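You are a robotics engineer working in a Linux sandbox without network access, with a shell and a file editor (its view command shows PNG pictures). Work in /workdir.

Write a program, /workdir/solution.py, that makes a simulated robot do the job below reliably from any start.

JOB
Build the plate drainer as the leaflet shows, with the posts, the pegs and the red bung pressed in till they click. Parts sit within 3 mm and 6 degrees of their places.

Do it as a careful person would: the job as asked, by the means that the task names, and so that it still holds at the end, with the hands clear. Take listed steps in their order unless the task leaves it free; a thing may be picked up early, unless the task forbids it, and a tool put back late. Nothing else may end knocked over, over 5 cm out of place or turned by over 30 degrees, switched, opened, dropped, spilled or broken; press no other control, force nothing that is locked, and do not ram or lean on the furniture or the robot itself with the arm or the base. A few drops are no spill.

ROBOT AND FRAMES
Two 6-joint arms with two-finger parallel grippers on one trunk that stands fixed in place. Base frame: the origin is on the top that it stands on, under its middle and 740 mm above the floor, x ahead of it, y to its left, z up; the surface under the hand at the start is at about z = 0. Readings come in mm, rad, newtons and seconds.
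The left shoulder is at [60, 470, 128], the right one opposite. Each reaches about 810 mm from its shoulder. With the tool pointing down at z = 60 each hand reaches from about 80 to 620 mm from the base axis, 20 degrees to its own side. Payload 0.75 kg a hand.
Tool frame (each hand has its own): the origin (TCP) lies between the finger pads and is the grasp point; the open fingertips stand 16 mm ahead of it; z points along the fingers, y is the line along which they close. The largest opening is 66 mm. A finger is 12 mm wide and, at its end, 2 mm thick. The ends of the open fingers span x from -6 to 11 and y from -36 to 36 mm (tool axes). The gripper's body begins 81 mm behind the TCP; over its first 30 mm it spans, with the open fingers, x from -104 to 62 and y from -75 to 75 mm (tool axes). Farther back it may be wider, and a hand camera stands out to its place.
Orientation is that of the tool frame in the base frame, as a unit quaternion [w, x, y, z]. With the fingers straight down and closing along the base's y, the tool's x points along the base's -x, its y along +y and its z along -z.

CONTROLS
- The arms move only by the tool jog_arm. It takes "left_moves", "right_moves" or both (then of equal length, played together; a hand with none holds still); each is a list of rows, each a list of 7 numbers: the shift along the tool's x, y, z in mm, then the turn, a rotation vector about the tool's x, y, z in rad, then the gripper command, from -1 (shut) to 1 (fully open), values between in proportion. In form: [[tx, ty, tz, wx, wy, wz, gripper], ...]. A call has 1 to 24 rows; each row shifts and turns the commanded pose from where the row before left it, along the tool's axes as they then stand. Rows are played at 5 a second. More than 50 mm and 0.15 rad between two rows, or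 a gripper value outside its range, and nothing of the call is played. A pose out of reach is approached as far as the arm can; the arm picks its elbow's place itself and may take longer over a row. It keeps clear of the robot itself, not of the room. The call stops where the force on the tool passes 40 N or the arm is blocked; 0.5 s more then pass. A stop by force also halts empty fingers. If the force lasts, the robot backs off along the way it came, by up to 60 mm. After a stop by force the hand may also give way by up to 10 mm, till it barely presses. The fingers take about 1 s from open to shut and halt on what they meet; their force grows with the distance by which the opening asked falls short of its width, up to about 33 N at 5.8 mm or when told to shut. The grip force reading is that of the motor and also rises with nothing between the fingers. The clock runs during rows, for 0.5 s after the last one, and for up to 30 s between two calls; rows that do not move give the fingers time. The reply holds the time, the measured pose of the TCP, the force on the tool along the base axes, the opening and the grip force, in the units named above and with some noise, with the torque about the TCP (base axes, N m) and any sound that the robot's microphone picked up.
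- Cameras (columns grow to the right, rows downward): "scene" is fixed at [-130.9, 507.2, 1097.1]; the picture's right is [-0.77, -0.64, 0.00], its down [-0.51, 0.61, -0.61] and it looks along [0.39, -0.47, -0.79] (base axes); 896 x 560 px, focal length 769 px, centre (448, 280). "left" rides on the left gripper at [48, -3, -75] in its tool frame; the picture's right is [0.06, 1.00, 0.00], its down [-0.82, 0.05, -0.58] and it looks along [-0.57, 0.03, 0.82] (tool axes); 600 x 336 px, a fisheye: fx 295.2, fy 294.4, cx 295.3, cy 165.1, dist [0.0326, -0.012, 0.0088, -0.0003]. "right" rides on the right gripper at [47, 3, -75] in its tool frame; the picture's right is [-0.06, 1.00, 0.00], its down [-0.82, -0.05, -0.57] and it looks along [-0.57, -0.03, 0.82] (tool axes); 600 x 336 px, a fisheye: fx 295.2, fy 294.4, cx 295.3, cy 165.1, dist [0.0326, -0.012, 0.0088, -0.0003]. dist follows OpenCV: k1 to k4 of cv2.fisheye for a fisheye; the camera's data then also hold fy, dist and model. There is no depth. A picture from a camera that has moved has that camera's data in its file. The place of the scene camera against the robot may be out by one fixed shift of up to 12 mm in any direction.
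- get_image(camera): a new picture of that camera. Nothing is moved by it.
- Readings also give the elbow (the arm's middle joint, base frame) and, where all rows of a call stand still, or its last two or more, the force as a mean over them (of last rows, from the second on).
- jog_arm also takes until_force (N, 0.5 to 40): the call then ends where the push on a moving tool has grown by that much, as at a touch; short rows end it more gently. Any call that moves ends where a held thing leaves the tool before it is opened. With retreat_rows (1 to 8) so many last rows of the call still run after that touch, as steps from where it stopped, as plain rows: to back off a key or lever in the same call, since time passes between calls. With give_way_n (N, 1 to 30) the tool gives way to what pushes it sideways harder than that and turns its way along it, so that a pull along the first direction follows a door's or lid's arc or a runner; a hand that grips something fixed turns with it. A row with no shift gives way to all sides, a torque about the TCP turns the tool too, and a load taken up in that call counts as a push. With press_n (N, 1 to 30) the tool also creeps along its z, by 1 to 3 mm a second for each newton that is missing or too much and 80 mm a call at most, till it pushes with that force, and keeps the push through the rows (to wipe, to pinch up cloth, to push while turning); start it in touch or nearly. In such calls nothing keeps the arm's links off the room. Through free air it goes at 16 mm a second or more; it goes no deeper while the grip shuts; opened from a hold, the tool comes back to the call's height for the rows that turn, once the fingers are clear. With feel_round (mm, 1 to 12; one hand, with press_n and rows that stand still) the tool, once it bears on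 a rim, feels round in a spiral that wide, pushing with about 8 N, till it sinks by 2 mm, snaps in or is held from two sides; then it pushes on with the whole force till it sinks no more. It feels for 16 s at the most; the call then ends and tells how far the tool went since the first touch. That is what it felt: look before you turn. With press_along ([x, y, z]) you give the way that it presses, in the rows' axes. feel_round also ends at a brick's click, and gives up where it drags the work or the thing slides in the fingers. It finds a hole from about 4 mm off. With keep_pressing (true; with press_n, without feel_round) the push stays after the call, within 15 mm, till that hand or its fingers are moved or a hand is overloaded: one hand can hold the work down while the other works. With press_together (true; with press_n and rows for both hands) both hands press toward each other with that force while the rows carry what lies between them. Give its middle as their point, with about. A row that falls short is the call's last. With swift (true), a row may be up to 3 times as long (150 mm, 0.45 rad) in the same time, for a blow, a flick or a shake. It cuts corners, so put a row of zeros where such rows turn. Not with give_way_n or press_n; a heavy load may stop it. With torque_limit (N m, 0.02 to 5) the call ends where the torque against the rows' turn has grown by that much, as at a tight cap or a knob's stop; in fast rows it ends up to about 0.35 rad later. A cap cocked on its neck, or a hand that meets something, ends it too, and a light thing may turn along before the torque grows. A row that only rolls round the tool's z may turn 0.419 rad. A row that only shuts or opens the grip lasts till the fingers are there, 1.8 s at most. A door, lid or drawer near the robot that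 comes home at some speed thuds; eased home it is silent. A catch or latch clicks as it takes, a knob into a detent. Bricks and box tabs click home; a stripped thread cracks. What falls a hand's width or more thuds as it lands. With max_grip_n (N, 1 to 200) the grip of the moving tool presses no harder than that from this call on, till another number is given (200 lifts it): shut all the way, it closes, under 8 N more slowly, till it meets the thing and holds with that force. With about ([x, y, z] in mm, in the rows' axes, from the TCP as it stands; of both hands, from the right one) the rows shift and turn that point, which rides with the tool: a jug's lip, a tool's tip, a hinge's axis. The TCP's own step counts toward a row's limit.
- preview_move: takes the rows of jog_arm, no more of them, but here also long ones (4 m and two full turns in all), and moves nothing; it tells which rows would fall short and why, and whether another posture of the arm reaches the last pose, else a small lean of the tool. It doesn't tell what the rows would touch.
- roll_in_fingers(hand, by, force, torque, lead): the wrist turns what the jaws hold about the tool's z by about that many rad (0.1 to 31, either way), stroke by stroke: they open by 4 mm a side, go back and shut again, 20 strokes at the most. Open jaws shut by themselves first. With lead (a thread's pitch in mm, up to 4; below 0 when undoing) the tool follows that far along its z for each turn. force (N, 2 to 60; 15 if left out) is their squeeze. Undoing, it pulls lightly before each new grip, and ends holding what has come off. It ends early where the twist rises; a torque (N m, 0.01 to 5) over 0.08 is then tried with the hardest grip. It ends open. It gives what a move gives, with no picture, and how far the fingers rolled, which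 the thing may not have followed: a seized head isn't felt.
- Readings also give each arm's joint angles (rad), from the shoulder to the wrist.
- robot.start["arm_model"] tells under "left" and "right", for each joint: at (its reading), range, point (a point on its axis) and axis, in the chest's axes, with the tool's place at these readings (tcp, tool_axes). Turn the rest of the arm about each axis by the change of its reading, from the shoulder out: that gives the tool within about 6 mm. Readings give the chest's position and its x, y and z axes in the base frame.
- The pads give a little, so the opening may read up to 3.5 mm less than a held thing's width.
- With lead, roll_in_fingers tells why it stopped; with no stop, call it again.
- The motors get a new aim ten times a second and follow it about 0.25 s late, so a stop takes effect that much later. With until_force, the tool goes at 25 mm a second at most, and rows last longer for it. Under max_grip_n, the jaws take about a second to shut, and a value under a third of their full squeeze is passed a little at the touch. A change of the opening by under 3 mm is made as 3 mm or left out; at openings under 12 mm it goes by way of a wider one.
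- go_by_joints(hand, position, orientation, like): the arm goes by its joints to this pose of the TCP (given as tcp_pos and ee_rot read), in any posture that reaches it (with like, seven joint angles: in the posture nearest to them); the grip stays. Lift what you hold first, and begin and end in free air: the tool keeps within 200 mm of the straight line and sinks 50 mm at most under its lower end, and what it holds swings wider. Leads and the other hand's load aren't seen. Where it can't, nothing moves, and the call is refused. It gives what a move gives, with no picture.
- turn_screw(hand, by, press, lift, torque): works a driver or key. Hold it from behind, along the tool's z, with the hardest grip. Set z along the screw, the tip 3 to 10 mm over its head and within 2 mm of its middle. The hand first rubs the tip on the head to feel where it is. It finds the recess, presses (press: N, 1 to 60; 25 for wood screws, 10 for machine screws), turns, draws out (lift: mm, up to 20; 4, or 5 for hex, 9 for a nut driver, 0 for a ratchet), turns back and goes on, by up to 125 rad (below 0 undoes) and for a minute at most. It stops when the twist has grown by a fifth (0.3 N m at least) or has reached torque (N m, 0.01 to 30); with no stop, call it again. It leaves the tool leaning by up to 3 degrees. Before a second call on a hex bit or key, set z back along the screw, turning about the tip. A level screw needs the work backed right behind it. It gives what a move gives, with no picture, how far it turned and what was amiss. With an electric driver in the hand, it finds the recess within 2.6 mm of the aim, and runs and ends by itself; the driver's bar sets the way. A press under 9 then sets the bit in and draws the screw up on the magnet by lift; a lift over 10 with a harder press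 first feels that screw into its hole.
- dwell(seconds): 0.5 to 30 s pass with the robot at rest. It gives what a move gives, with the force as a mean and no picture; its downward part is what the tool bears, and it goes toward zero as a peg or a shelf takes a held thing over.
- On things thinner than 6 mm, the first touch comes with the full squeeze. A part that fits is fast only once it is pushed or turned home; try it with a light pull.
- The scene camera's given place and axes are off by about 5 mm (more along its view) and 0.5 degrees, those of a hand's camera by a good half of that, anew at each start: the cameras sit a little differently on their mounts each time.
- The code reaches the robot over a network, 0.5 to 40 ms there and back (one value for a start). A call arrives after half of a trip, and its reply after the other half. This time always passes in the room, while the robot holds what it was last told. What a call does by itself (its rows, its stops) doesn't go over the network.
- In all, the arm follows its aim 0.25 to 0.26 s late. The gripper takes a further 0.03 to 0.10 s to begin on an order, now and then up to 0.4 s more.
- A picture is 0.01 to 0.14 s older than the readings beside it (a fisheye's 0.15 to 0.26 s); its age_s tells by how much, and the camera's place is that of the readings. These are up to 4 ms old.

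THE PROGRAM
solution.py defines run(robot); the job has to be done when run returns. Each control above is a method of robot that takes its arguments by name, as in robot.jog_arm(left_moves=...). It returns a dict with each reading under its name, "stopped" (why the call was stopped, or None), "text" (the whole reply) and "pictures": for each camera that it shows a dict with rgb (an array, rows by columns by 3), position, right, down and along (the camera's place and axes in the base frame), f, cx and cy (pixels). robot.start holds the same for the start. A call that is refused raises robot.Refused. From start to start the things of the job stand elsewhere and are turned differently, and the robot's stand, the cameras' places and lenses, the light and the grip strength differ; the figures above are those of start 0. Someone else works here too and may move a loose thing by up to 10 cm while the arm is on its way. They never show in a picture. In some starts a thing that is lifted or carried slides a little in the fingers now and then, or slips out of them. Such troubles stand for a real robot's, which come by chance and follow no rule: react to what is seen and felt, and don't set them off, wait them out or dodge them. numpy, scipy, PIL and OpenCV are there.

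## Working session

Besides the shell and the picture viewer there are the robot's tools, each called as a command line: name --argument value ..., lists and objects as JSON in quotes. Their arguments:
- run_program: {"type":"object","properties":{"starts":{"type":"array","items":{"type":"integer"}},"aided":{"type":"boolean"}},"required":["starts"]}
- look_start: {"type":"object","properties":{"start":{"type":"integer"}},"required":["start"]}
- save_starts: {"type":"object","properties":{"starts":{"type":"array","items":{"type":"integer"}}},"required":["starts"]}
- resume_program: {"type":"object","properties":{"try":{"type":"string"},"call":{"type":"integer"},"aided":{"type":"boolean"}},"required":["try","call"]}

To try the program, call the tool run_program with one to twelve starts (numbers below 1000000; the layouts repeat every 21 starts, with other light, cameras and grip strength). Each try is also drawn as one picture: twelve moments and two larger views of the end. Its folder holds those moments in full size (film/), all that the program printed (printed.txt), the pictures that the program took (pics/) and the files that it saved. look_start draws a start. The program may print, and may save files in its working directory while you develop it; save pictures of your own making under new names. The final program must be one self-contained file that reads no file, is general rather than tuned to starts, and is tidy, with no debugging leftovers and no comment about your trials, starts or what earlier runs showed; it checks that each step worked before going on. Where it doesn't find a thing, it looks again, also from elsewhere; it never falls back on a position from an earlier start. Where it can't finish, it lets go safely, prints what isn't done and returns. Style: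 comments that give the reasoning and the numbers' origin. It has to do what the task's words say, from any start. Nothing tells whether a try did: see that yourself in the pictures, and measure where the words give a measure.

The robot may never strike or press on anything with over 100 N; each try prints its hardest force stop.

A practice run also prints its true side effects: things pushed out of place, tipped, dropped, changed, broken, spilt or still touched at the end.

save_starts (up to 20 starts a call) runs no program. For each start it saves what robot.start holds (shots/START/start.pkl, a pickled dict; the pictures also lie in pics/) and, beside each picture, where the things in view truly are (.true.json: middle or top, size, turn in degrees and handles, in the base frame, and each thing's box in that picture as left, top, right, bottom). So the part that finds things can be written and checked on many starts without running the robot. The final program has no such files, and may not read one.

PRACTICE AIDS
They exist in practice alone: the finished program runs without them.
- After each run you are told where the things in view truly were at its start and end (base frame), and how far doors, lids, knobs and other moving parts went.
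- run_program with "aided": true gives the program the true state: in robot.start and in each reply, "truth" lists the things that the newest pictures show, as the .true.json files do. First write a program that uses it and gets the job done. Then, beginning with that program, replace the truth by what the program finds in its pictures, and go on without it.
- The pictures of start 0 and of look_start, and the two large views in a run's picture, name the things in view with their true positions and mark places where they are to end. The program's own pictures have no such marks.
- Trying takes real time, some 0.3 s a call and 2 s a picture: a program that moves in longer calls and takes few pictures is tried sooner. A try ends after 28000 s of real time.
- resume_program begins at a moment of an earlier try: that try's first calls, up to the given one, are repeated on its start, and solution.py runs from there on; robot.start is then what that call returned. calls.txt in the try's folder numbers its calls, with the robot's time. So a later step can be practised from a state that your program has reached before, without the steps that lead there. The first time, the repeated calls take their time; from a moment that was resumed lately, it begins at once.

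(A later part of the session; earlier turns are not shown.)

```bash
cd /workdir; cat /tmp/a.txt; cat build.sh rec.py xt.py x0.py x1.py x2.py t10.py; cat fake.py
```

```text
22 186s base 6,-5,0 | room 742,-637,-0 | leaflet 546,466,-0 | leaflet 544,-230,-0
25 179s room 746,-587,0 | leaflet 544,-170,1 | leaflet 537,516,1
27 149s base 7,2,0 | room 741,-584,-0 | leaflet 535,-179,2 | leaflet 543,514,-0
#!/bin/bash
# usage: build.sh [experiment file]; without it the final program is built
cd /workdir
if [ -n "$1" ]; then cat src/*.py rec.py "$@" > solution.py; else cat src/*.py > solution.py; fi
python3 -m py_compile solution.py
class Rec:
    """Development wrapper: records every call and reply."""
    def __init__(s,robot):
        import time
        s._r=robot;s.start=robot.start;s.Refused=robot.Refused;s.log=[('start',{},s._strip(robot.start))];s._t=time.time()
    def _strip(s,o):
        o=dict(o);o['pictures']={c:{k:v for k,v in p.items() if k!='rgb'} for c,p in o.get('pictures',{}).items()};return o
    def __getattr__(s,n):
        def f(**k):
            o=getattr(s._r,n)(**k);s.log.append((n,k,s._strip(o)))
            for c,p in o.get('pictures',{}).items():
                import cv2,os
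                os.makedirs('im',exist_ok=True);cv2.imwrite(f'im/{len(s.log)-1:04d}_{c}.png',p['rgb'][...,::-1])
            return o
        return f
    def save(s):
        import pickle,time
        pickle.dump(s.log,open('log.pkl','wb'));print('real time',round(time.time()-s._t),'from',time.strftime('%H:%M:%S',time.gmtime(s._t)))
import os,time,pickle,traceback
np.set_printoptions(suppress=True,linewidth=200,precision=2)
_LOG=[None]
def note(*a):
    if _LOG[0] is None:_LOG[0]=open('trace.txt','w',buffering=1)
    print(*a,file=_LOG[0])
_see=Bench.see
def _see2(B,ph,t,*a,**k):
    g,d=B.chart.guess(ph,t);m=B.measure;box=[]
    B.measure=lambda *x:(box.append(m(*x)),box[-1])[1]
    try:ok=_see(B,ph,t,*a,**k)
    finally:del B.measure
    f=box[-1];e=six_of(inverse(g)@f.place)
    note(f'   [{ph.n}] {ph.arm.side[0]} {t.kind.name} n={f.count} s={f.support:.2f}',e[:3].round(1),(e[3:]/DEG).round(1),'' if ok else 'REJECTED')
    ph.shown=getattr(ph,'shown',[])+[t];snap(B,ph,ph.shown);return ok
Bench.see=_see2
_photo=Arm.photograph
def _photo2(a):
    p=_photo(a);p.n=len(a.robot.log)-1;return p
Arm.photograph=_photo2
def snap(B,ph,things):
    os.makedirs('ov',exist_ok=True)
    pickle.dump(dict(side=ph.arm.side,cam=ph.camera,clear=cv2.imencode('.png',ph.clear)[1],things=[(t.kind.name,t.place,t in things or t.holder in things and t.holder.kind in PACKED) for t in B.things]),open(f'ov/{ph.n:04d}.pkl','wb'))
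_REF=[None]
_play=Arm.play
def _play2(a,commands,**k):
    try:_play(a,commands,**k)
    finally:
        o=a.robot.log[-1][2];said=' | '.join(l for l in o['text'].split('\n') if not l.startswith(('left','right','clock','chest')))
        if _REF[0] and _REF[0][0] is a:
            e=_REF[0][1]();note(f'    {len(a.robot.log)-1}',e.round(1),'F',np.array(o.get(a.side+'_mean force',o[a.side+'_contact_force'])).round(1),'gap',a.gap,'lag',((a.command-a.angles)*1e3).round().astype(int),said)
        elif said:note(f'    {len(a.robot.log)-1}',a.side,said)
Arm.play=_play2
def traced(cls,name,ref=None):
    f=getattr(cls,name)
    def g(B,*a,**k):
        def d(x):
            if isinstance(x,(Thing,Seat)):return x.kind.name
            if isinstance(x,Arm):return x.side
            if isinstance(x,Grasp):return 'grasp'+str([(K.grasps+K.offers+K.presses).index(x) for K in KINDS_ if x in K.grasps+K.offers+K.presses])
            return x if isinstance(x,(int,float,str)) else ''
        R=B.right.robot;note('>',name,*map(d,a),f'#{len(R.log)}',f"t={[o['clock'] for _,_,o in R.log[-40:] if 'clock' in o][-1]}")
        old=_REF[0]
        if ref:_REF[0]=ref(B,*a)
        try:
            r=f(B,*a,**k)
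            if r is not None:note('<',name,r if not isinstance(r,(Thing,Seat)) else r.place[:3,3])
            return r
        except Trouble as e:note('! ',name,e);raise
        finally:_REF[0]=old
    setattr(cls,name,g)
KINDS_=[k for k in list(globals().values()) if isinstance(k,Kind)]
def _lower_ref(B,arm,part,goal,depth):
    return arm,lambda:(moved(part.place,part.kind.tips[:2])-moved(goal(depth)@part.seat,part.kind.tips[:2])).ravel()
def _press_ref(B,arm,*a):
    r=arm.place;return arm,lambda:pose_error(arm.place,r)*(1,1,1,57,57,57)
traced(Handler,'lower',_lower_ref);traced(Handler,'press',_press_ref)
for n_ in('pick','reach_for','fit','inspect','press_home'):traced(Handler,n_)
TRUE={0: [('drainer base', 411.0, -190.0, -86.0), ('plate hoop', 358.0, 160.0, -92.0), ('plate hoop', 357.0, 130.0, -92.0), ('plate hoop', 356.0, 100.0, -92.0), ('plate hoop', 355.0, 70.0, -92.0), ('plate hoop', 354.0, 40.0, -92.0), ('plate hoop', 353.0, 10.0, -92.0), ('spoon caddy', 456.0, -456.0, -56.0), ('caddy divider', 359.0, 190.0, -2.0), ('long rail', 153.0, -71.0, 76.0), ('short rail', 383.0, 251.0, -6.0), ('long rail', 226.0, -340.0, -90.0), ('short rail', 476.0, 90.0, -91.0), ('drain bung', 625.0, 110.0, -159.0), ('corner post', 279.0, -411.0, -65.0), ('corner post', 298.0, -452.0, -65.0)], 1: [('drainer base', 404.0, -223.0, -90.0), ('plate hoop', 401.0, 131.0, -110.0), ('plate hoop', 391.0, 103.0, -110.0), ('plate hoop', 381.0, 75.0, -110.0), ('plate hoop', 370.0, 47.0, -110.0), ('plate hoop', 360.0, 19.0, -110.0), ('plate hoop', 350.0, -10.0, -110.0), ('spoon caddy', 451.0, -516.0, -106.0), ('caddy divider', 411.0, 160.0, -20.0), ('long rail', 135.0, -191.0, 56.0), ('short rail', 248.0, 49.0, -95.0), ('long rail', 316.0, -603.0, -9.0), ('short rail', 500.0, 77.0, -88.0), ('drain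 bung', 575.0, 170.0, -70.0), ('corner post', 206.0, -451.0, -57.0), ('corner post', 230.0, -489.0, -57.0)], 2: [('drainer base', 410.0, -184.0, -90.0), ('plate hoop', 342.0, 186.0, -84.0), ('plate hoop', 345.0, 156.0, -84.0), ('plate hoop', 348.0, 126.0, -84.0), ('plate hoop', 351.0, 96.0, -84.0), ('plate hoop', 354.0, 66.0, -84.0), ('plate hoop', 357.0, 36.0, -84.0), ('spoon caddy', 457.0, -514.0, 180.0), ('caddy divider', 339.0, 216.0, 6.0), ('long rail', 228.0, 126.0, 98.0), ('short rail', 440.0, 156.0, -89.0), ('long rail', 208.0, -228.0, 79.0), ('short rail', 495.0, 173.0, -85.0), ('drain bung', 117.0, -61.0, -78.0), ('corner post', 260.0, -424.0, -95.0), ('corner post', 256.0, -469.0, -95.0)], 3: [('drainer base', 397.0, -180.0, -81.0), ('plate hoop', 344.0, 192.0, -97.0), ('plate hoop', 340.0, 162.0, -97.0), ('plate hoop', 337.0, 133.0, -97.0), ('plate hoop', 333.0, 103.0, -97.0), ('plate hoop', 329.0, 73.0, -97.0), ('plate hoop', 326.0, 43.0, -97.0), ('spoon caddy', 468.0, -448.0, -99.0), ('caddy divider', 348.0, 222.0, -7.0), ('long rail', 230.0, -6.0, -95.0), ('short rail', 127.0, 226.0, -143.0), ('long rail', 107.0, -179.0, 73.0), ('short rail', 588.0, 134.0, -175.0), ('drain bung', 166.0, 5.0, -39.0), ('corner post', 334.0, -396.0, -110.0), ('corner post', 319.0, -439.0, -110.0)], 4: [('drainer base', 409.0, -158.0, -93.0), ('plate hoop', 289.0, 186.0, -82.0), ('plate hoop', 293.0, 156.0, -82.0), ('plate hoop', 297.0, 126.0, -82.0), ('plate hoop', 301.0, 97.0, -82.0), ('plate hoop', 305.0, 67.0, -82.0), ('plate hoop', 309.0, 37.0, -82.0), ('spoon caddy', 429.0, -413.0, -14.0), ('caddy divider', 285.0, 216.0, 8.0), ('long rail', 161.0, -245.0, -103.0), ('short rail', 446.0, 134.0, -91.0), ('long rail', 366.0, -535.0, -2.0), ('short rail', 631.0, 123.0, 28.0),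 ('drain bung', 162.0, 39.0, 54.0), ('corner post', 281.0, -358.0, -91.0), ('corner post', 280.0, -403.0, -91.0)], 5: [('drainer base', 372.0, -153.0, -94.0), ('plate hoop', 331.0, 218.0, -93.0), ('plate hoop', 330.0, 188.0, -93.0), ('plate hoop', 329.0, 158.0, -93.0), ('plate hoop', 327.0, 128.0, -93.0), ('plate hoop', 326.0, 98.0, -93.0), ('plate hoop', 324.0, 68.0, -93.0), ('spoon caddy', 424.0, -416.0, -160.0), ('caddy divider', 333.0, 248.0, -3.0), ('long rail', 226.0, -10.0, -90.0), ('short rail', 441.0, 225.0, 86.0), ('long rail', 72.0, -224.0, -143.0), ('short rail', 525.0, 147.0, -83.0), ('drain bung', 103.0, -38.0, -173.0), ('corner post', 264.0, -413.0, -118.0), ('corner post', 243.0, -453.0, -118.0)], 6: [('drainer base', 399.0, -177.0, -88.0), ('plate hoop', 344.0, 173.0, -66.0), ('plate hoop', 356.0, 146.0, -66.0), ('plate hoop', 368.0, 119.0, -66.0), ('plate hoop', 380.0, 91.0, -66.0), ('plate hoop', 392.0, 64.0, -66.0), ('plate hoop', 405.0, 36.0, -66.0), ('spoon caddy', 566.0, -482.0, 74.0), ('caddy divider', 332.0, 201.0, 24.0), ('long rail', 233.0, -36.0, -87.0), ('short rail', 98.0, 221.0, -19.0), ('long rail', 130.0, -222.0, 103.0), ('short rail', 608.0, 153.0, 118.0), ('drain bung', 156.0, 37.0, 52.0), ('corner post', 213.0, -304.0, -91.0), ('corner post', 212.0, -349.0, -91.0)], 7: [('drainer base', 410.0, -186.0, -87.0), ('plate hoop', 321.0, 191.0, -93.0), ('plate hoop', 320.0, 161.0, -93.0), ('plate hoop', 318.0, 131.0, -93.0), ('plate hoop', 316.0, 101.0, -93.0), ('plate hoop', 315.0, 71.0, -93.0), ('plate hoop', 313.0, 41.0, -93.0), ('spoon caddy', 501.0, -505.0, -174.0), ('caddy divider', 323.0, 221.0, -3.0), ('long rail', 160.0, 106.0, 88.0), ('short rail', 425.0, 143.0, 86.0), ('long rail', 121.0, -232.0, 89.0), ('short rail', 501.0, 153.0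, -74.0), ('drain bung', 235.0, -39.0, 2.0), ('corner post', 343.0, -414.0, -93.0), ('corner post', 341.0, -459.0, -93.0)], 8: [('drainer base', 385.0, -185.0, -83.0), ('plate hoop', 326.0, 167.0, -90.0), ('plate hoop', 326.0, 137.0, -90.0), ('plate hoop', 326.0, 107.0, -90.0), ('plate hoop', 326.0, 77.0, -90.0), ('plate hoop', 327.0, 47.0, -90.0), ('plate hoop', 327.0, 17.0, -90.0), ('spoon caddy', 511.0, -493.0, -101.0), ('caddy divider', 326.0, 197.0, 0.0), ('long rail', 155.0, 148.0, 79.0), ('short rail', 482.0, 164.0, -116.0), ('long rail', 106.0, -190.0, 118.0), ('short rail', 610.0, 167.0, 106.0), ('drain bung', 252.0, 269.0, 165.0), ('corner post', 197.0, -381.0, -91.0), ('corner post', 196.0, -426.0, -91.0)], 9: [('drainer base', 398.0, -172.0, -97.0), ('plate hoop', 324.0, 186.0, -106.0), ('plate hoop', 316.0, 157.0, -106.0), ('plate hoop', 307.0, 129.0, -106.0), ('plate hoop', 299.0, 100.0, -106.0), ('plate hoop', 290.0, 71.0, -106.0), ('plate hoop', 282.0, 42.0, -106.0), ('spoon caddy', 550.0, -492.0, 77.0), ('caddy divider', 332.0, 215.0, -16.0), ('long rail', 146.0, -11.0, -81.0), ('short rail', 427.0, 168.0, -95.0), ('long rail', 229.0, -231.0, -90.0), ('short rail', 600.0, 150.0, 67.0), ('drain bung', 235.0, 333.0, -41.0), ('corner post', 291.0, -433.0, -82.0), ('corner post', 297.0, -478.0, -82.0)], 10: [('drainer base', 378.0, -186.0, -92.0), ('plate hoop', 284.0, 157.0, -89.0), ('plate hoop', 285.0, 127.0, -89.0), ('plate hoop', 285.0, 97.0, -89.0), ('plate hoop', 286.0, 67.0, -89.0), ('plate hoop', 286.0, 37.0, -89.0), ('plate hoop', 286.0, 7.0, -89.0), ('spoon caddy', 505.0, -480.0, -145.0), ('caddy divider', 284.0, 187.0, 1.0), ('long rail', 99.0, 36.0, -82.0), ('short rail', 556.0, 183.0, -174.0), ('long rail', 122.0, -261.0, -39.0), ('short rail',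 514.0, -82.0, 91.0), ('drain bung', 573.0, 237.0, 173.0), ('corner post', 328.0, -385.0, -93.0), ('corner post', 325.0, -430.0, -93.0)], 11: [('drainer base', 386.0, -181.0, -89.0), ('plate hoop', 225.0, 185.0, -75.0), ('plate hoop', 232.0, 156.0, -75.0), ('plate hoop', 240.0, 127.0, -75.0), ('plate hoop', 247.0, 98.0, -75.0), ('plate hoop', 255.0, 69.0, -75.0), ('plate hoop', 262.0, 40.0, -75.0), ('spoon caddy', 504.0, -497.0, -41.0), ('caddy divider', 217.0, 214.0, 15.0), ('long rail', 122.0, -205.0, 66.0), ('short rail', 146.0, 294.0, 12.0), ('long rail', 247.0, -337.0, -89.0), ('short rail', 455.0, 180.0, 75.0), ('drain bung', 369.0, 52.0, -137.0), ('corner post', 307.0, -433.0, -85.0), ('corner post', 311.0, -478.0, -85.0)], 12: [('drainer base', 368.0, -169.0, -89.0), ('plate hoop', 328.0, 175.0, -87.0), ('plate hoop', 330.0, 145.0, -87.0), ('plate hoop', 332.0, 115.0, -87.0), ('plate hoop', 334.0, 85.0, -87.0), ('plate hoop', 335.0, 55.0, -87.0), ('plate hoop', 337.0, 25.0, -87.0), ('spoon caddy', 388.0, -457.0, 131.0), ('caddy divider', 327.0, 205.0, 3.0), ('long rail', 237.0, -53.0, -91.0), ('short rail', 433.0, 108.0, -98.0), ('long rail', 87.0, -214.0, -105.0), ('short rail', 504.0, 17.0, 86.0), ('drain bung', 227.0, 145.0, -133.0), ('corner post', 255.0, -402.0, -106.0), ('corner post', 242.0, -445.0, -106.0)], 13: [('drainer base', 398.0, -159.0, -83.0), ('plate hoop', 313.0, 199.0, -90.0), ('plate hoop', 313.0, 169.0, -90.0), ('plate hoop', 313.0, 139.0, -90.0), ('plate hoop', 312.0, 109.0, -90.0), ('plate hoop', 312.0, 79.0, -90.0), ('plate hoop', 312.0, 49.0, -90.0), ('spoon caddy', 475.0, -406.0, -172.0), ('caddy divider', 313.0, 229.0, 0.0), ('long rail', 186.0, 33.0, 78.0), ('short rail', 461.0, 116.0, -92.0), ('long rail', 205.0, -325.0, -96.0), ('short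 rail', 602.0, 137.0, -12.0), ('drain bung', 402.0, 116.0, -135.0), ('corner post', 292.0, -368.0, -99.0), ('corner post', 285.0, -412.0, -99.0)], 14: [('drainer base', 419.0, -181.0, -92.0), ('plate hoop', 333.0, 195.0, -89.0), ('plate hoop', 333.0, 165.0, -89.0), ('plate hoop', 334.0, 135.0, -89.0), ('plate hoop', 335.0, 105.0, -89.0), ('plate hoop', 336.0, 75.0, -89.0), ('plate hoop', 336.0, 45.0, -89.0), ('spoon caddy', 509.0, -481.0, -71.0), ('caddy divider', 332.0, 225.0, 1.0), ('long rail', 166.0, -92.0, -114.0), ('short rail', 455.0, 87.0, -90.0), ('long rail', 181.0, -388.0, -89.0), ('short rail', 539.0, 151.0, -112.0), ('drain bung', 147.0, 142.0, 5.0), ('corner post', 366.0, -428.0, -127.0), ('corner post', 339.0, -463.0, -127.0)], 15: [('drainer base', 413.0, -154.0, -89.0), ('plate hoop', 261.0, 210.0, -82.0), ('plate hoop', 265.0, 180.0, -82.0), ('plate hoop', 270.0, 150.0, -82.0), ('plate hoop', 274.0, 120.0, -82.0), ('plate hoop', 278.0, 91.0, -82.0), ('plate hoop', 282.0, 61.0, -82.0), ('spoon caddy', 320.0, -539.0, -100.0), ('caddy divider', 257.0, 239.0, 8.0), ('long rail', 112.0, 180.0, -67.0), ('short rail', 492.0, 145.0, 91.0), ('long rail', 191.0, -329.0, 83.0), ('short rail', 619.0, 168.0, 93.0), ('drain bung', 395.0, 144.0, 163.0), ('corner post', 372.0, -348.0, -87.0), ('corner post', 374.0, -393.0, -87.0)], 16: [('drainer base', 393.0, -195.0, -93.0), ('plate hoop', 356.0, 181.0, -92.0), ('plate hoop', 355.0, 151.0, -92.0), ('plate hoop', 353.0, 121.0, -92.0), ('plate hoop', 352.0, 91.0, -92.0), ('plate hoop', 351.0, 61.0, -92.0), ('plate hoop', 350.0, 31.0, -92.0), ('spoon caddy', 531.0, -538.0, -114.0), ('caddy divider', 357.0, 211.0, -2.0), ('long rail', 199.0, -5.0, -84.0), ('short rail', 448.0, 236.0, 94.0), ('long rail', 121.0, -195.0, 100.0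), ('short rail', 629.0, 145.0, 39.0), ('drain bung', 234.0, 179.0, 42.0), ('corner post', 303.0, -429.0, -89.0), ('corner post', 304.0, -474.0, -89.0)], 17: [('drainer base', 371.0, -162.0, -92.0), ('plate hoop', 316.0, 196.0, -88.0), ('plate hoop', 317.0, 166.0, -88.0), ('plate hoop', 318.0, 136.0, -88.0), ('plate hoop', 319.0, 106.0, -88.0), ('plate hoop', 320.0, 76.0, -88.0), ('plate hoop', 321.0, 46.0, -88.0), ('spoon caddy', 458.0, -428.0, -87.0), ('caddy divider', 315.0, 226.0, 2.0), ('long rail', 113.0, -245.0, 107.0), ('short rail', 450.0, 157.0, -87.0), ('long rail', 217.0, -372.0, -97.0), ('short rail', 642.0, 155.0, 144.0), ('drain bung', 167.0, 114.0, -1.0), ('corner post', 282.0, -365.0, -86.0), ('corner post', 286.0, -410.0, -86.0)], 18: [('drainer base', 387.0, -252.0, -89.0), ('plate hoop', 317.0, 111.0, -90.0), ('plate hoop', 317.0, 81.0, -90.0), ('plate hoop', 317.0, 51.0, -90.0), ('plate hoop', 317.0, 21.0, -90.0), ('plate hoop', 316.0, -9.0, -90.0), ('plate hoop', 316.0, -39.0, -90.0), ('spoon caddy', 393.0, -543.0, -15.0), ('caddy divider', 318.0, 141.0, 0.0), ('long rail', 212.0, -164.0, -83.0), ('short rail', 436.0, 66.0, -106.0), ('long rail', 76.0, -253.0, 124.0), ('short rail', 531.0, 92.0, 111.0), ('drain bung', 201.0, 108.0, -51.0), ('corner post', 207.0, -502.0, -53.0), ('corner post', 234.0, -538.0, -53.0)], 19: [('drainer base', 409.0, -186.0, -84.0), ('plate hoop', 320.0, 204.0, -91.0), ('plate hoop', 320.0, 174.0, -91.0), ('plate hoop', 319.0, 144.0, -91.0), ('plate hoop', 319.0, 114.0, -91.0), ('plate hoop', 318.0, 84.0, -91.0), ('plate hoop', 318.0, 54.0, -91.0), ('spoon caddy', 462.0, -416.0, 120.0), ('caddy divider', 321.0, 234.0, -1.0), ('long rail', 143.0, -108.0, -89.0), ('short rail', 614.0, 184.0, -71.0), ('long rail', 216.0, -303.0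, -87.0), ('short rail', 537.0, 148.0, -95.0), ('drain bung', 450.0, 94.0, -154.0), ('corner post', 276.0, -382.0, -89.0), ('corner post', 277.0, -427.0, -89.0)]}
ROOMS={0:((723,-578,1),(547,-168,1)),1:((746,-637,0),(551,-221,0.4)),14:((721,-592,0),(525,-185,0))}
def run(robot):
    robot=Rec(robot)
    n=int(os.getcwd().split('start')[-1].split('_')[0])
    try: go(robot,n)
    except Exception:
        note(traceback.format_exc());print(traceback.format_exc()[-200:])
    finally: robot.save()
def seeded(robot,n,B=None):
    if B is None:
        B=Handler(robot)
        for a in B.arms:a.find_fingers(robot.start['pictures'][a.side])
    L,R=B.arms
    T={}
    for name,x,y,yaw in TRUE[n%21]:T.setdefault(name,[]).append(on_table(x,y,yaw*DEG))
    r,l=ROOMS[n%21]
    B.add(ROOM,on_table(*r[:2],r[2]*DEG),flat(10,1));B.add(LEAFLET,on_table(*l[:2],l[2]*DEG),flat(10,1))
    base=B.add(BASE,T['drainer base'][0],flat(1,.3))
    h=T['plate hoop'];c=np.mean([t[:3,3] for t in h],0)
    stand=B.add(STAND,pose(c,h[0][:3,:3]),flat(5,1.5));block=B.add(BLOCK,T['corner post'][0]@shift(45,20),flat(5,2))
    for H in(stand,block):
        for k,s in PACKED[H.kind]:B.add(k,s,spread(.2,.3),H)
    for name,k in(('spoon caddy',CADDY),('drain bung',BUNG),('long rail',LONG_RAIL),('short rail',SHORT_RAIL)):
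        for t in T.get(name,[]):B.add(k,t,flat(5,2))
    B.park(L)
    for arm in(R,L):
        if arm is L:B.park(R)
        used=[]
        for k in range(5):
            c=moved(base.place,(-60 if arm is L else (0,-40,40,0,60)[k],0,16))
            for q in B.viewpoints(arm,c,(340,290,260,300,240)[k]+(40 if arm is L else 0),rolls=(0,) if k==0 else(-22,0,22)):
                if all(np.linalg.norm((q-u)*(1,1,1,1,1,.5))>0.75 for u in used):break
            used.append(q);B.travel(arm,q);B.look(arm,base)
    B.park(L)
    return B,base,stand,block
def job(B,part,seat):
    R=B.right
    try:
        fin=B.holds(R,part,seat.place,seat.depth+20,part.kind.grasps);src=B.holds(R,part,part.place,B.rise(part),fin)
        if not src:note('== no hold',part.kind.name);return
        note('==',part.kind.name)
        B.pick(R,part,*B.best({g:(c+fin[g][0],t) for g,(c,t) in src.items()}))
        c=B.fit(R,part,seat);r=B.inspect(part,seat);B.park(B.left)
        for _ in range(2):
            if part.kind.presses and not c:c=B.press_home(R,part);r=B.inspect(part,seat)
        print(part.kind.name,c,r[0],np.array(r[1]))
    except Lost as e:
        print(e)
def go(robot,n):
    B,base,stand,block=seeded(robot,n);R=B.right;k=n//21%2
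    def close(t,z):
        B.travel(R,next(B.viewpoints(R,t.place[:3,3]+(0,0,z),230)));B.look(R,t)
    if k==0:
        for p in B.all(BUNG):job(B,p,Seat(BUNG,base,shift(*DRAIN,9),7))
        close(block,40)
        for p,s in zip(B.all(PEG),PEG_SOCKETS):job(B,p,Seat(PEG,base,shift(*s,8),18))
        for p,s in zip(B.all(POST),CORNERS):job(B,p,Seat(POST,base,shift(*s,10),18))
        for p,y in zip(B.all(LONG_RAIL),(84,-84)):job(B,p,Seat(LONG_RAIL,base,shift(0,y,98),22))
    else:
        for i in range(6):job(B,B.all(HOOP)[i],Seat(HOOP,base,shift(HOOP_XS[i],0,8),24))
        c=B.all(CADDY)[0];close(c,40);job(B,c,Seat(CADDY,base,shift(*FENCE,FLOOR),16))
POSES={'right':[((200,-240,290),(10,-22)),((270,-240,310),(5,-3)),((330,-250,340),(0,13)),((360,-250,350),(-10,30)),((290,-330,320),(-75,5)),((250,-130,300),(70,0))],
   'left':[((200,160,270),(-10,-20)),((260,150,290),(-5,-2)),((320,150,320),(0,14)),((350,150,340),(8,30)),((290,260,310),(60,8)),((260,100,300),(-75,5))]}
def go(robot,n):
    B=Handler(robot);L,R=B.arms
    for a in B.arms:a.find_fingers(robot.start['pictures'][a.side])
    for a in(R,L):
        B.park(B.other(a))
        for p,o in POSES[a.side]:B.travel(a,a.solve(pose(p,pointing(*o))));a.photograph()
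    ROOMS[n%21]=((715,-555,0),(515,-175,0))
    B,base,stand,block=seeded(robot,n,B)
    pickle.dump({a.side:(a.errors,a.mount) for a in B.arms},open('cal.pkl','wb'))
from dv import *
def offline(run,keep=(0,1,2,4,5,6,7,8,10,11)):
    rob,log=fake_robot(run);B=Surveyor(rob);P=[]
    for a in B.arms:a.find_fingers()
    for k,(i,cam,c,o) in enumerate(runpics(run)):
        if k not in keep:continue
        for a in B.arms:a.read(o)
        rob.pic=c;P.append(getattr(B,cam).photograph());P[-1].number=i
    return B,P
if __name__=='__main__':
  for run in sys.argv[1:]:
    t0=time.time();B,P=offline(run);T=truth(int(run.split('start')[1]))
    B.find(B.expect(BASE),P);B.find_room(P)
    for kind in (LEAFLET, LEAFLET, STAND, BLOCK, CADDY, BUNG, LONG_RAIL, LONG_RAIL, SHORT_RAIL, SHORT_RAIL):B.find(B.expect(kind), P)
    g=T[BASE][0]@inverse(B.all(BASE)[0].place);out=[]
    for t in B.things[1:]:
        if t.holder:continue
        p=g@t.place if t.kind is not BASE else t.place
        if t.kind in T:
            q=min(T[t.kind],key=lambda q:np.linalg.norm(q[:3,3]-p[:3,3]));e=np.r_[p[:2,3]-q[:2,3],0 if t.kind is BUNG else wrap(heading(p)-heading(q),2*np.pi/len(t.kind.turns))/DEG]
            if abs(e).max()<4.5 and not t.lost:continue
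        else:e=np.r_[p[:2,3],heading(p)/DEG]
        out.append(f"{t.kind.name.split()[0]}{' MISSING' if t.lost else ''} "+','.join(f'{v:.0f}' for v in e))
    print(run[-2:],f'{time.time()-t0:.0f}s',' | '.join(out),flush=True)
"""Kinematic stand-in for the robot, to catch crashes before a real try."""
import pickle,numpy as np,sys,os,time
ns={};exec(open('/workdir/solution.py').read(),ns);globals().update({k:v for k,v in ns.items() if k[0]!='_'})
FG=[5]
class Fake:
    class Refused(Exception):pass
    def __init__(s,n):
        s.start=pickle.load(open(f'/workdir/shots/{n%21}/start.pkl','rb'));s.A={d:Arm(s,d) for d in('left','right')};s.o=dict(s.start,pictures={},stopped=None,text='')
    def jog_arm(s,**k):
        for d,a in s.A.items():
            for r in k.get(d+'_moves',[]):
                assert np.linalg.norm(r[:3])<=50 and np.linalg.norm(r[3:6])<=.15
                g=a.chain.forward(a.angles)[0]@nudge(np.array(r[:6]))
                for _ in range(5):t,J=a.chain.slopes(a.angles);a.angles=a.angles+np.linalg.lstsq(J,pose_error(g,t),rcond=None)[0]
                s.o[d+'_finger_gap']=max(33*(r[6]+1),FG[0])
            t=a.chain.forward(a.angles)[0];q=Rotation.from_matrix(t[:3,:3]).as_quat()
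            s.o[d+'_tcp_pos']=t[:3,3];s.o[d+'_ee_rot']=[q[3],*q[:3]];s.o[d+'_joint angles']=np.insert(a.angles,2,0)
        return dict(s.o)
    def get_image(s,camera):
        a=s.A[camera];c=a.chain.forward(a.angles)[0]@a.given_mount
        return dict(text='',pictures={camera:dict(s.start['pictures'][camera],rgb=np.zeros((336,600,3),np.uint8),position=c[:3,3],right=c[:3,0],down=c[:3,1],along=c[:3,2])})
_s=Bench.see
Bench.see=lambda B,ph,t,*a,**k:(_s(B,ph,t,*a,**k),True)[1]
_r=Handler.reach_for
def _r2(B,arm,part,g,t):
    FG[0]=max(g.width-1,0);return _r(B,arm,part,g,t)
Handler.reach_for=_r2
if __name__=='__main__':
    n=int(sys.argv[1]);os.makedirs(f'/tmp/f_start{n}',exist_ok=True);os.chdir(f'/tmp/f_start{n}');ns['run'](Fake(n))
```

```bash
cd /workdir; cat dv.py | head -60; ./build.sh; timeout 500 python3 -m cProfile -o /tmp/prof t10.py runs/012_start32; python3 -c "
import pstats;pstats.Stats('/tmp/prof').sort_stats('cumtime').print_stats(32)" | cut -c1-150 | tail -40
```

```text
"""Offline helpers."""
import glob,json,pickle,time,sys
for _f in sorted(glob.glob('/workdir/src/*.py')): exec(compile(open(_f).read(),_f,'exec'))
np.set_printoptions(suppress=True,linewidth=200,precision=2)
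def loadpic(png):
    c=json.load(open(png[:-4]+'.json'));c['rgb']=cv2.imread(png)[...,::-1];return c
def campose(c): return pose(c['position'],Rotation.from_matrix(np.array([c['right'],c['down'],c['along']]).T).as_matrix())
def toolpose(o,side):
    q=o[side+'_ee_rot'];return pose(o[side+'_tcp_pos'],Rotation.from_quat([*q[1:],q[0]]).as_matrix())
def runpics(run):
    log=pickle.load(open(run+'/log.pkl','rb'));last=log[0][2];out=[]
    for i,(n,k,o) in enumerate(log):
        if 'left_tcp_pos' in o:last=o
        if n=='get_image':
            c=dict(o['pictures'][k['camera']]);c['rgb']=cv2.imread(f"{run}/im/{i:04d}_{k['camera']}.png")[...,::-1]
            out.append((i,k['camera'],c,last))
    return out
def overlay(ph,items,s=3,crop=None,gamma=0.8,mask=True):
    im=cv2.resize((255*(np.clip(ph.rgb,0,255)/255)**gamma).astype(np.uint8),None,fx=s,fy=s,interpolation=cv2.INTER_CUBIC)[...,::-1].copy()
    if mask:
        cs,_=cv2.findContours(cv2.resize(ph.clear,None,fx=s,fy=s,interpolation=cv2.INTER_NEAREST),cv2.RETR_LIST,cv2.CHAIN_APPROX_SIMPLE);cv2.drawContours(im,cs,-1,(255,0,255),1)
    for it in items:
        sh,pl=it[:2];oth=[x[:2] for x in items if x is not it]
        p,px,n,c,num=ph.edges(sh,pl,oth)
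        oe=it[2][num] if len(it)>2 and it[2] is not None else np.ones(len(num))
        for a,b,w in zip(px,n,oe):
            a=(a+0.5)*s-0.5;t=b[::-1]*(1,-1)*max(1,s*0.7)
            cv2.line(im,tuple(((a-t)*16).astype(int)),tuple(((a+t)*16).astype(int)),(0,255,0) if w>0.3 else (0,0,255),1,cv2.LINE_AA,4)
    if crop:im=im[int(crop[1]*s):int(crop[3]*s),int(crop[0]*s):int(crop[2]*s)]
    return im
def tile(ims,out,cols=2):
    h=max(i.shape[0] for i in ims);w=max(i.shape[1] for i in ims);M=np.zeros((h*((len(ims)+cols-1)//cols),w*min(cols,len(ims)),3),np.uint8)
    for k,i in enumerate(ims):M[k//cols*h:k//cols*h+i.shape[0],k%cols*w:k%cols*w+i.shape[1]]=i
    cv2.imwrite('/workdir/v/'+out+'.png',M)
def triang(obs):
    A=np.zeros((3,3));b=np.zeros(3)
    for o,d in obs:
        M=np.eye(3)-np.outer(d,d);A+=M;b+=M@o
    return np.linalg.solve(A,b)
def bundle(build,par,views,free,doubt,iters=4,reach=3.0,shared=False,psig=2.0,verbose=True):
    """views: list of dict(ph,place,guess,others,arg). Refines model parameters and poses together."""
    par=dict(par);hold=np.linalg.inv(doubt);nf=len(free)
    for it in range(iters):
        nv=1 if shared else len(views);H=np.zeros((nf+6*nv,)*2);g=np.zeros(nf+6*nv);sup=[];res=[]
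        cache={}
        for k,v in enumerate(views):
            arg=v.get('arg',())
            if arg not in cache:cache[arg]=(build(par,*arg),[build({**par,n:par[n]+1e-3},*arg) for n in free])
            sh,shs=cache[arg];ph=v['ph'];pl=v['place'];eye=inverse(pl)[:3,3]
            p,px,n,c,num=ph.edges(sh,pl,v.get('others',()))
            if len(p)<6:continue
            rows=np.einsum('ni,nij->nj',n,ph.slopes(pl,p));J=np.zeros((len(p),len(g)))
            for j,s2 in enumerate(shs):
                if len(s2.samples)!=len(sh.samples):continue
                p2,_,_,_,n2=s2.facing(eye);full=np.full((len(sh.samples),3),np.nan);full[n2]=p2
                J[:,j]=np.nan_to_num(dots(rows[:,:3],(full[num]-p)/1e-3))
            o=nf+(0 if shared else 6*k);J[:,o:o+6]=rows
            wh,cl=ph.crossings(px,n,c,reach);w=cl*np.exp(-0.5*(wh/(reach*0.45))**2);b=np.arange(len(p)),w.argmax(1);w=w[b];r=wh[b]
            H+=(J.T*w)@J;g+=J.T@(w*r);sup.append(w.mean());res.append(np.sqrt((w*r*r).sum()/w.sum()))
            oe=np.full(len(sh.samples),np.nan);oe[num]=w;v['on']=oe
32 174s room 744,-584,-0 | leaflet 541,516,0 | leaflet 517,-211,1 | short MISSING -153,348,-72
         13934344 function calls (13839598 primitive calls) in 174.915 seconds

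   Ordered by: cumulative time
   List reduced from 2451 to 32 due to restriction <32>

   ncalls  tottime  percall  cumtime  percall filename:lineno(function)
    391/1    0.008    0.000  174.917  174.917 {built-in method builtins.exec}
        1    0.001    0.001  174.917  174.917 t10.py:1(<module>)
       11    0.005    0.000  169.341   15.395 /workdir/src/77_survey.py:61(find)
      690    0.032    0.000  158.100    0.229 /workdir/src/75_bench.py:86(measure)
      692    0.329    0.000  148.592    0.215 /workdir/src/30_photo.py:175(search)
      503    2.984    0.006  110.090    0.219 /workdir/src/30_photo.py:18(climb)
 2119/864    0.099    0.000  104.954    0.121 {built-in method builtins.sum}
     2030   11.800    0.006   95.270    0.047 /workdir/src/30_photo.py:191(scores)
38690/15503    0.059    0.000   91.451    0.006 {built-in method builtins.sorted}
       45    0.001    0.000   91.128    2.025 /workdir/src/77_survey.py:67(merit_in_all)
      495    0.004    0.000   91.093    0.184 /workdir/src/77_survey.py:69(<genexpr>)
     1684    2.220    0.001   45.485    0.027 /workdir/src/30_photo.py:132(fit)
38742/3077    0.036    0.000   44.314    0.014 {built-in method builtins.max}
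     2030    0.014    0.000   43.804    0.022 /workdir/src/30_photo.py:208(<genexpr>)
    42320   27.689    0.001   36.002    0.001 /workdir/src/30_photo.py:53(project)
     5738    1.610    0.000   29.946    0.005 /workdir/src/30_photo.py:82(edges)
     7110   11.460    0.002   28.711    0.004 /workdir/src/30_photo.py:196(<genexpr>)
    87584   13.382    0.000   21.701    0.000 /workdir/src/20_shape.py:157(hides)
     5080    3.578    0.001   16.726    0.003 /workdir/src/30_photo.py:156(edge_map)
   151538   16.619    0.000   16.684    0.000 /workdir/src/10_geometry.py:53(moved)
   512744   16.611    0.000   16.611    0.000 {method 'reduce' of 'numpy.ufunc' objects}
     7419    2.399    0.000   14.401    0.002 /workdir/src/30_photo.py:105(edginess)
       11    0.005    0.000   13.677    1.243 /workdir/src/77_survey.py:39(sightings)
      110    0.275    0.003   13.311    0.121 /workdir/src/30_photo.py:221(scan)
      485    1.004    0.002   10.181    0.021 /workdir/src/30_photo.py:247(scores)
      758    0.056    0.000   10.132    0.013 /workdir/src/60_chart.py:45(expect)
     5043    2.364    0.000   10.119    0.002 /workdir/src/30_photo.py:113(crossings)
      758    0.082    0.000    9.504    0.013 /workdir/src/55_arm.py:103(error_slopes)
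      690    0.041    0.000    9.342    0.014 /workdir/src/60_chart.py:62(guess)
      990    1.090    0.001    8.947    0.009 /workdir/src/30_photo.py:242(pixels)
    43040    8.365    0.000    8.365    0.000 /workdir/src/30_photo.py:48(bent)
```

```bash
cd /workdir; ls runs | tail -20; ls runs/011_start0 | head -20; cat ov.py; python3 - <<'E'
import cv2,glob
f=sorted(glob.glob('/workdir/runs/011_start0/im/*.png'))
print(len(f))
import numpy as np
ims=[cv2.imread(f[i]) for i in (11,12,30,40,52,60)]
cv2.imwrite('/workdir/v/a.png',np.vstack([np.hstack(ims[:3]),np.hstack(ims[3:])]))
E
```

```text
010_start21
010_start35
010_start42
010_start56
011_start0
011_start14
011_start21
011_start22
011_start35
011_start43
012_start22
012_start25
012_start27
012_start30
012_start31
012_start32
012_start35
012_start36
012_start37
012_start39
calls.txt
film
film.png
im
log.pkl
ov
pics
printed.txt
solution.py
trace.txt
"""ov.py RUN n1 n2 ... : overlays of the chart on the run's pictures. n may be n:x0,y0,x1,y1"""
from dv import *
KINDS={k.name:k for k in list(globals().values()) if isinstance(k,Kind)}
def loadov(run,n,log=None):
    log=log or pickle.load(open(run+'/log.pkl','rb'));d=pickle.load(open(f'{run}/ov/{n:04d}.pkl','rb'))
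    c=dict(log[n][2]['pictures'][d['side']]);c['rgb']=cv2.imread(f"{run}/im/{n:04d}_{d['side']}.png")[...,::-1]
    ph=Photo(c);ph.clear=cv2.imdecode(d['clear'],0);ph.cam=d['cam'];ph.number=n
    return ph,[(KINDS[k],p,s) for k,p,s in d['things']]
def show(run,n,crop=None,w=900,draw=True,log=None):
    ph,T=loadov(run,n,log);crop=crop or (0,0,600,336);s=w/(crop[2]-crop[0])
    im=cv2.resize((255*(np.clip(ph.rgb,0,255)/255)**.75).astype(np.uint8),None,fx=s,fy=s,interpolation=cv2.INTER_CUBIC)[...,::-1].copy()
    items=[(k.shape,inverse(ph.cam)@p) for k,p,_ in T]
    for (k,p,on),it in zip(T,items):
        if not(on and draw):continue
        _,px,nn,_,_=ph.edges(*it,[x for x in items if x is not it])
        for a,b in zip(px,nn):
            a=(a+.5)*s-.5;t=b[::-1]*(1,-1)*max(1,s*.4);cv2.line(im,tuple(((a-t)*16).astype(int)),tuple(((a+t)*16).astype(int)),(0,255,0) if k.name in('base','stand','block') else (255,0,255),1,cv2.LINE_AA,4)
    im=im[int(crop[1]*s):int(crop[3]*s),int(crop[0]*s):int(crop[2]*s)].copy();cv2.putText(im,f'{run[5:]} {n}',(3,16),0,.55,(0,255,255),1);return im
if __name__=='__main__':
    ims=[];crop=None;w=800;cols=2;draw=True
    for a in sys.argv[1:]:
        if a.startswith('runs'):run=a.rstrip('/');log=pickle.load(open(run+'/log.pkl','rb'))
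        elif a.startswith('c='):crop=tuple(map(int,a[2:].split(','))) if a[2:] else None
        elif a.startswith('w='):w=int(a[2:]);cols=1800//w
        elif a.startswith('d='):draw=a=='d=1'
        else:ims.append(show(run,int(a),crop,w,draw,log))
    tile(ims,'a',cols)
71
```

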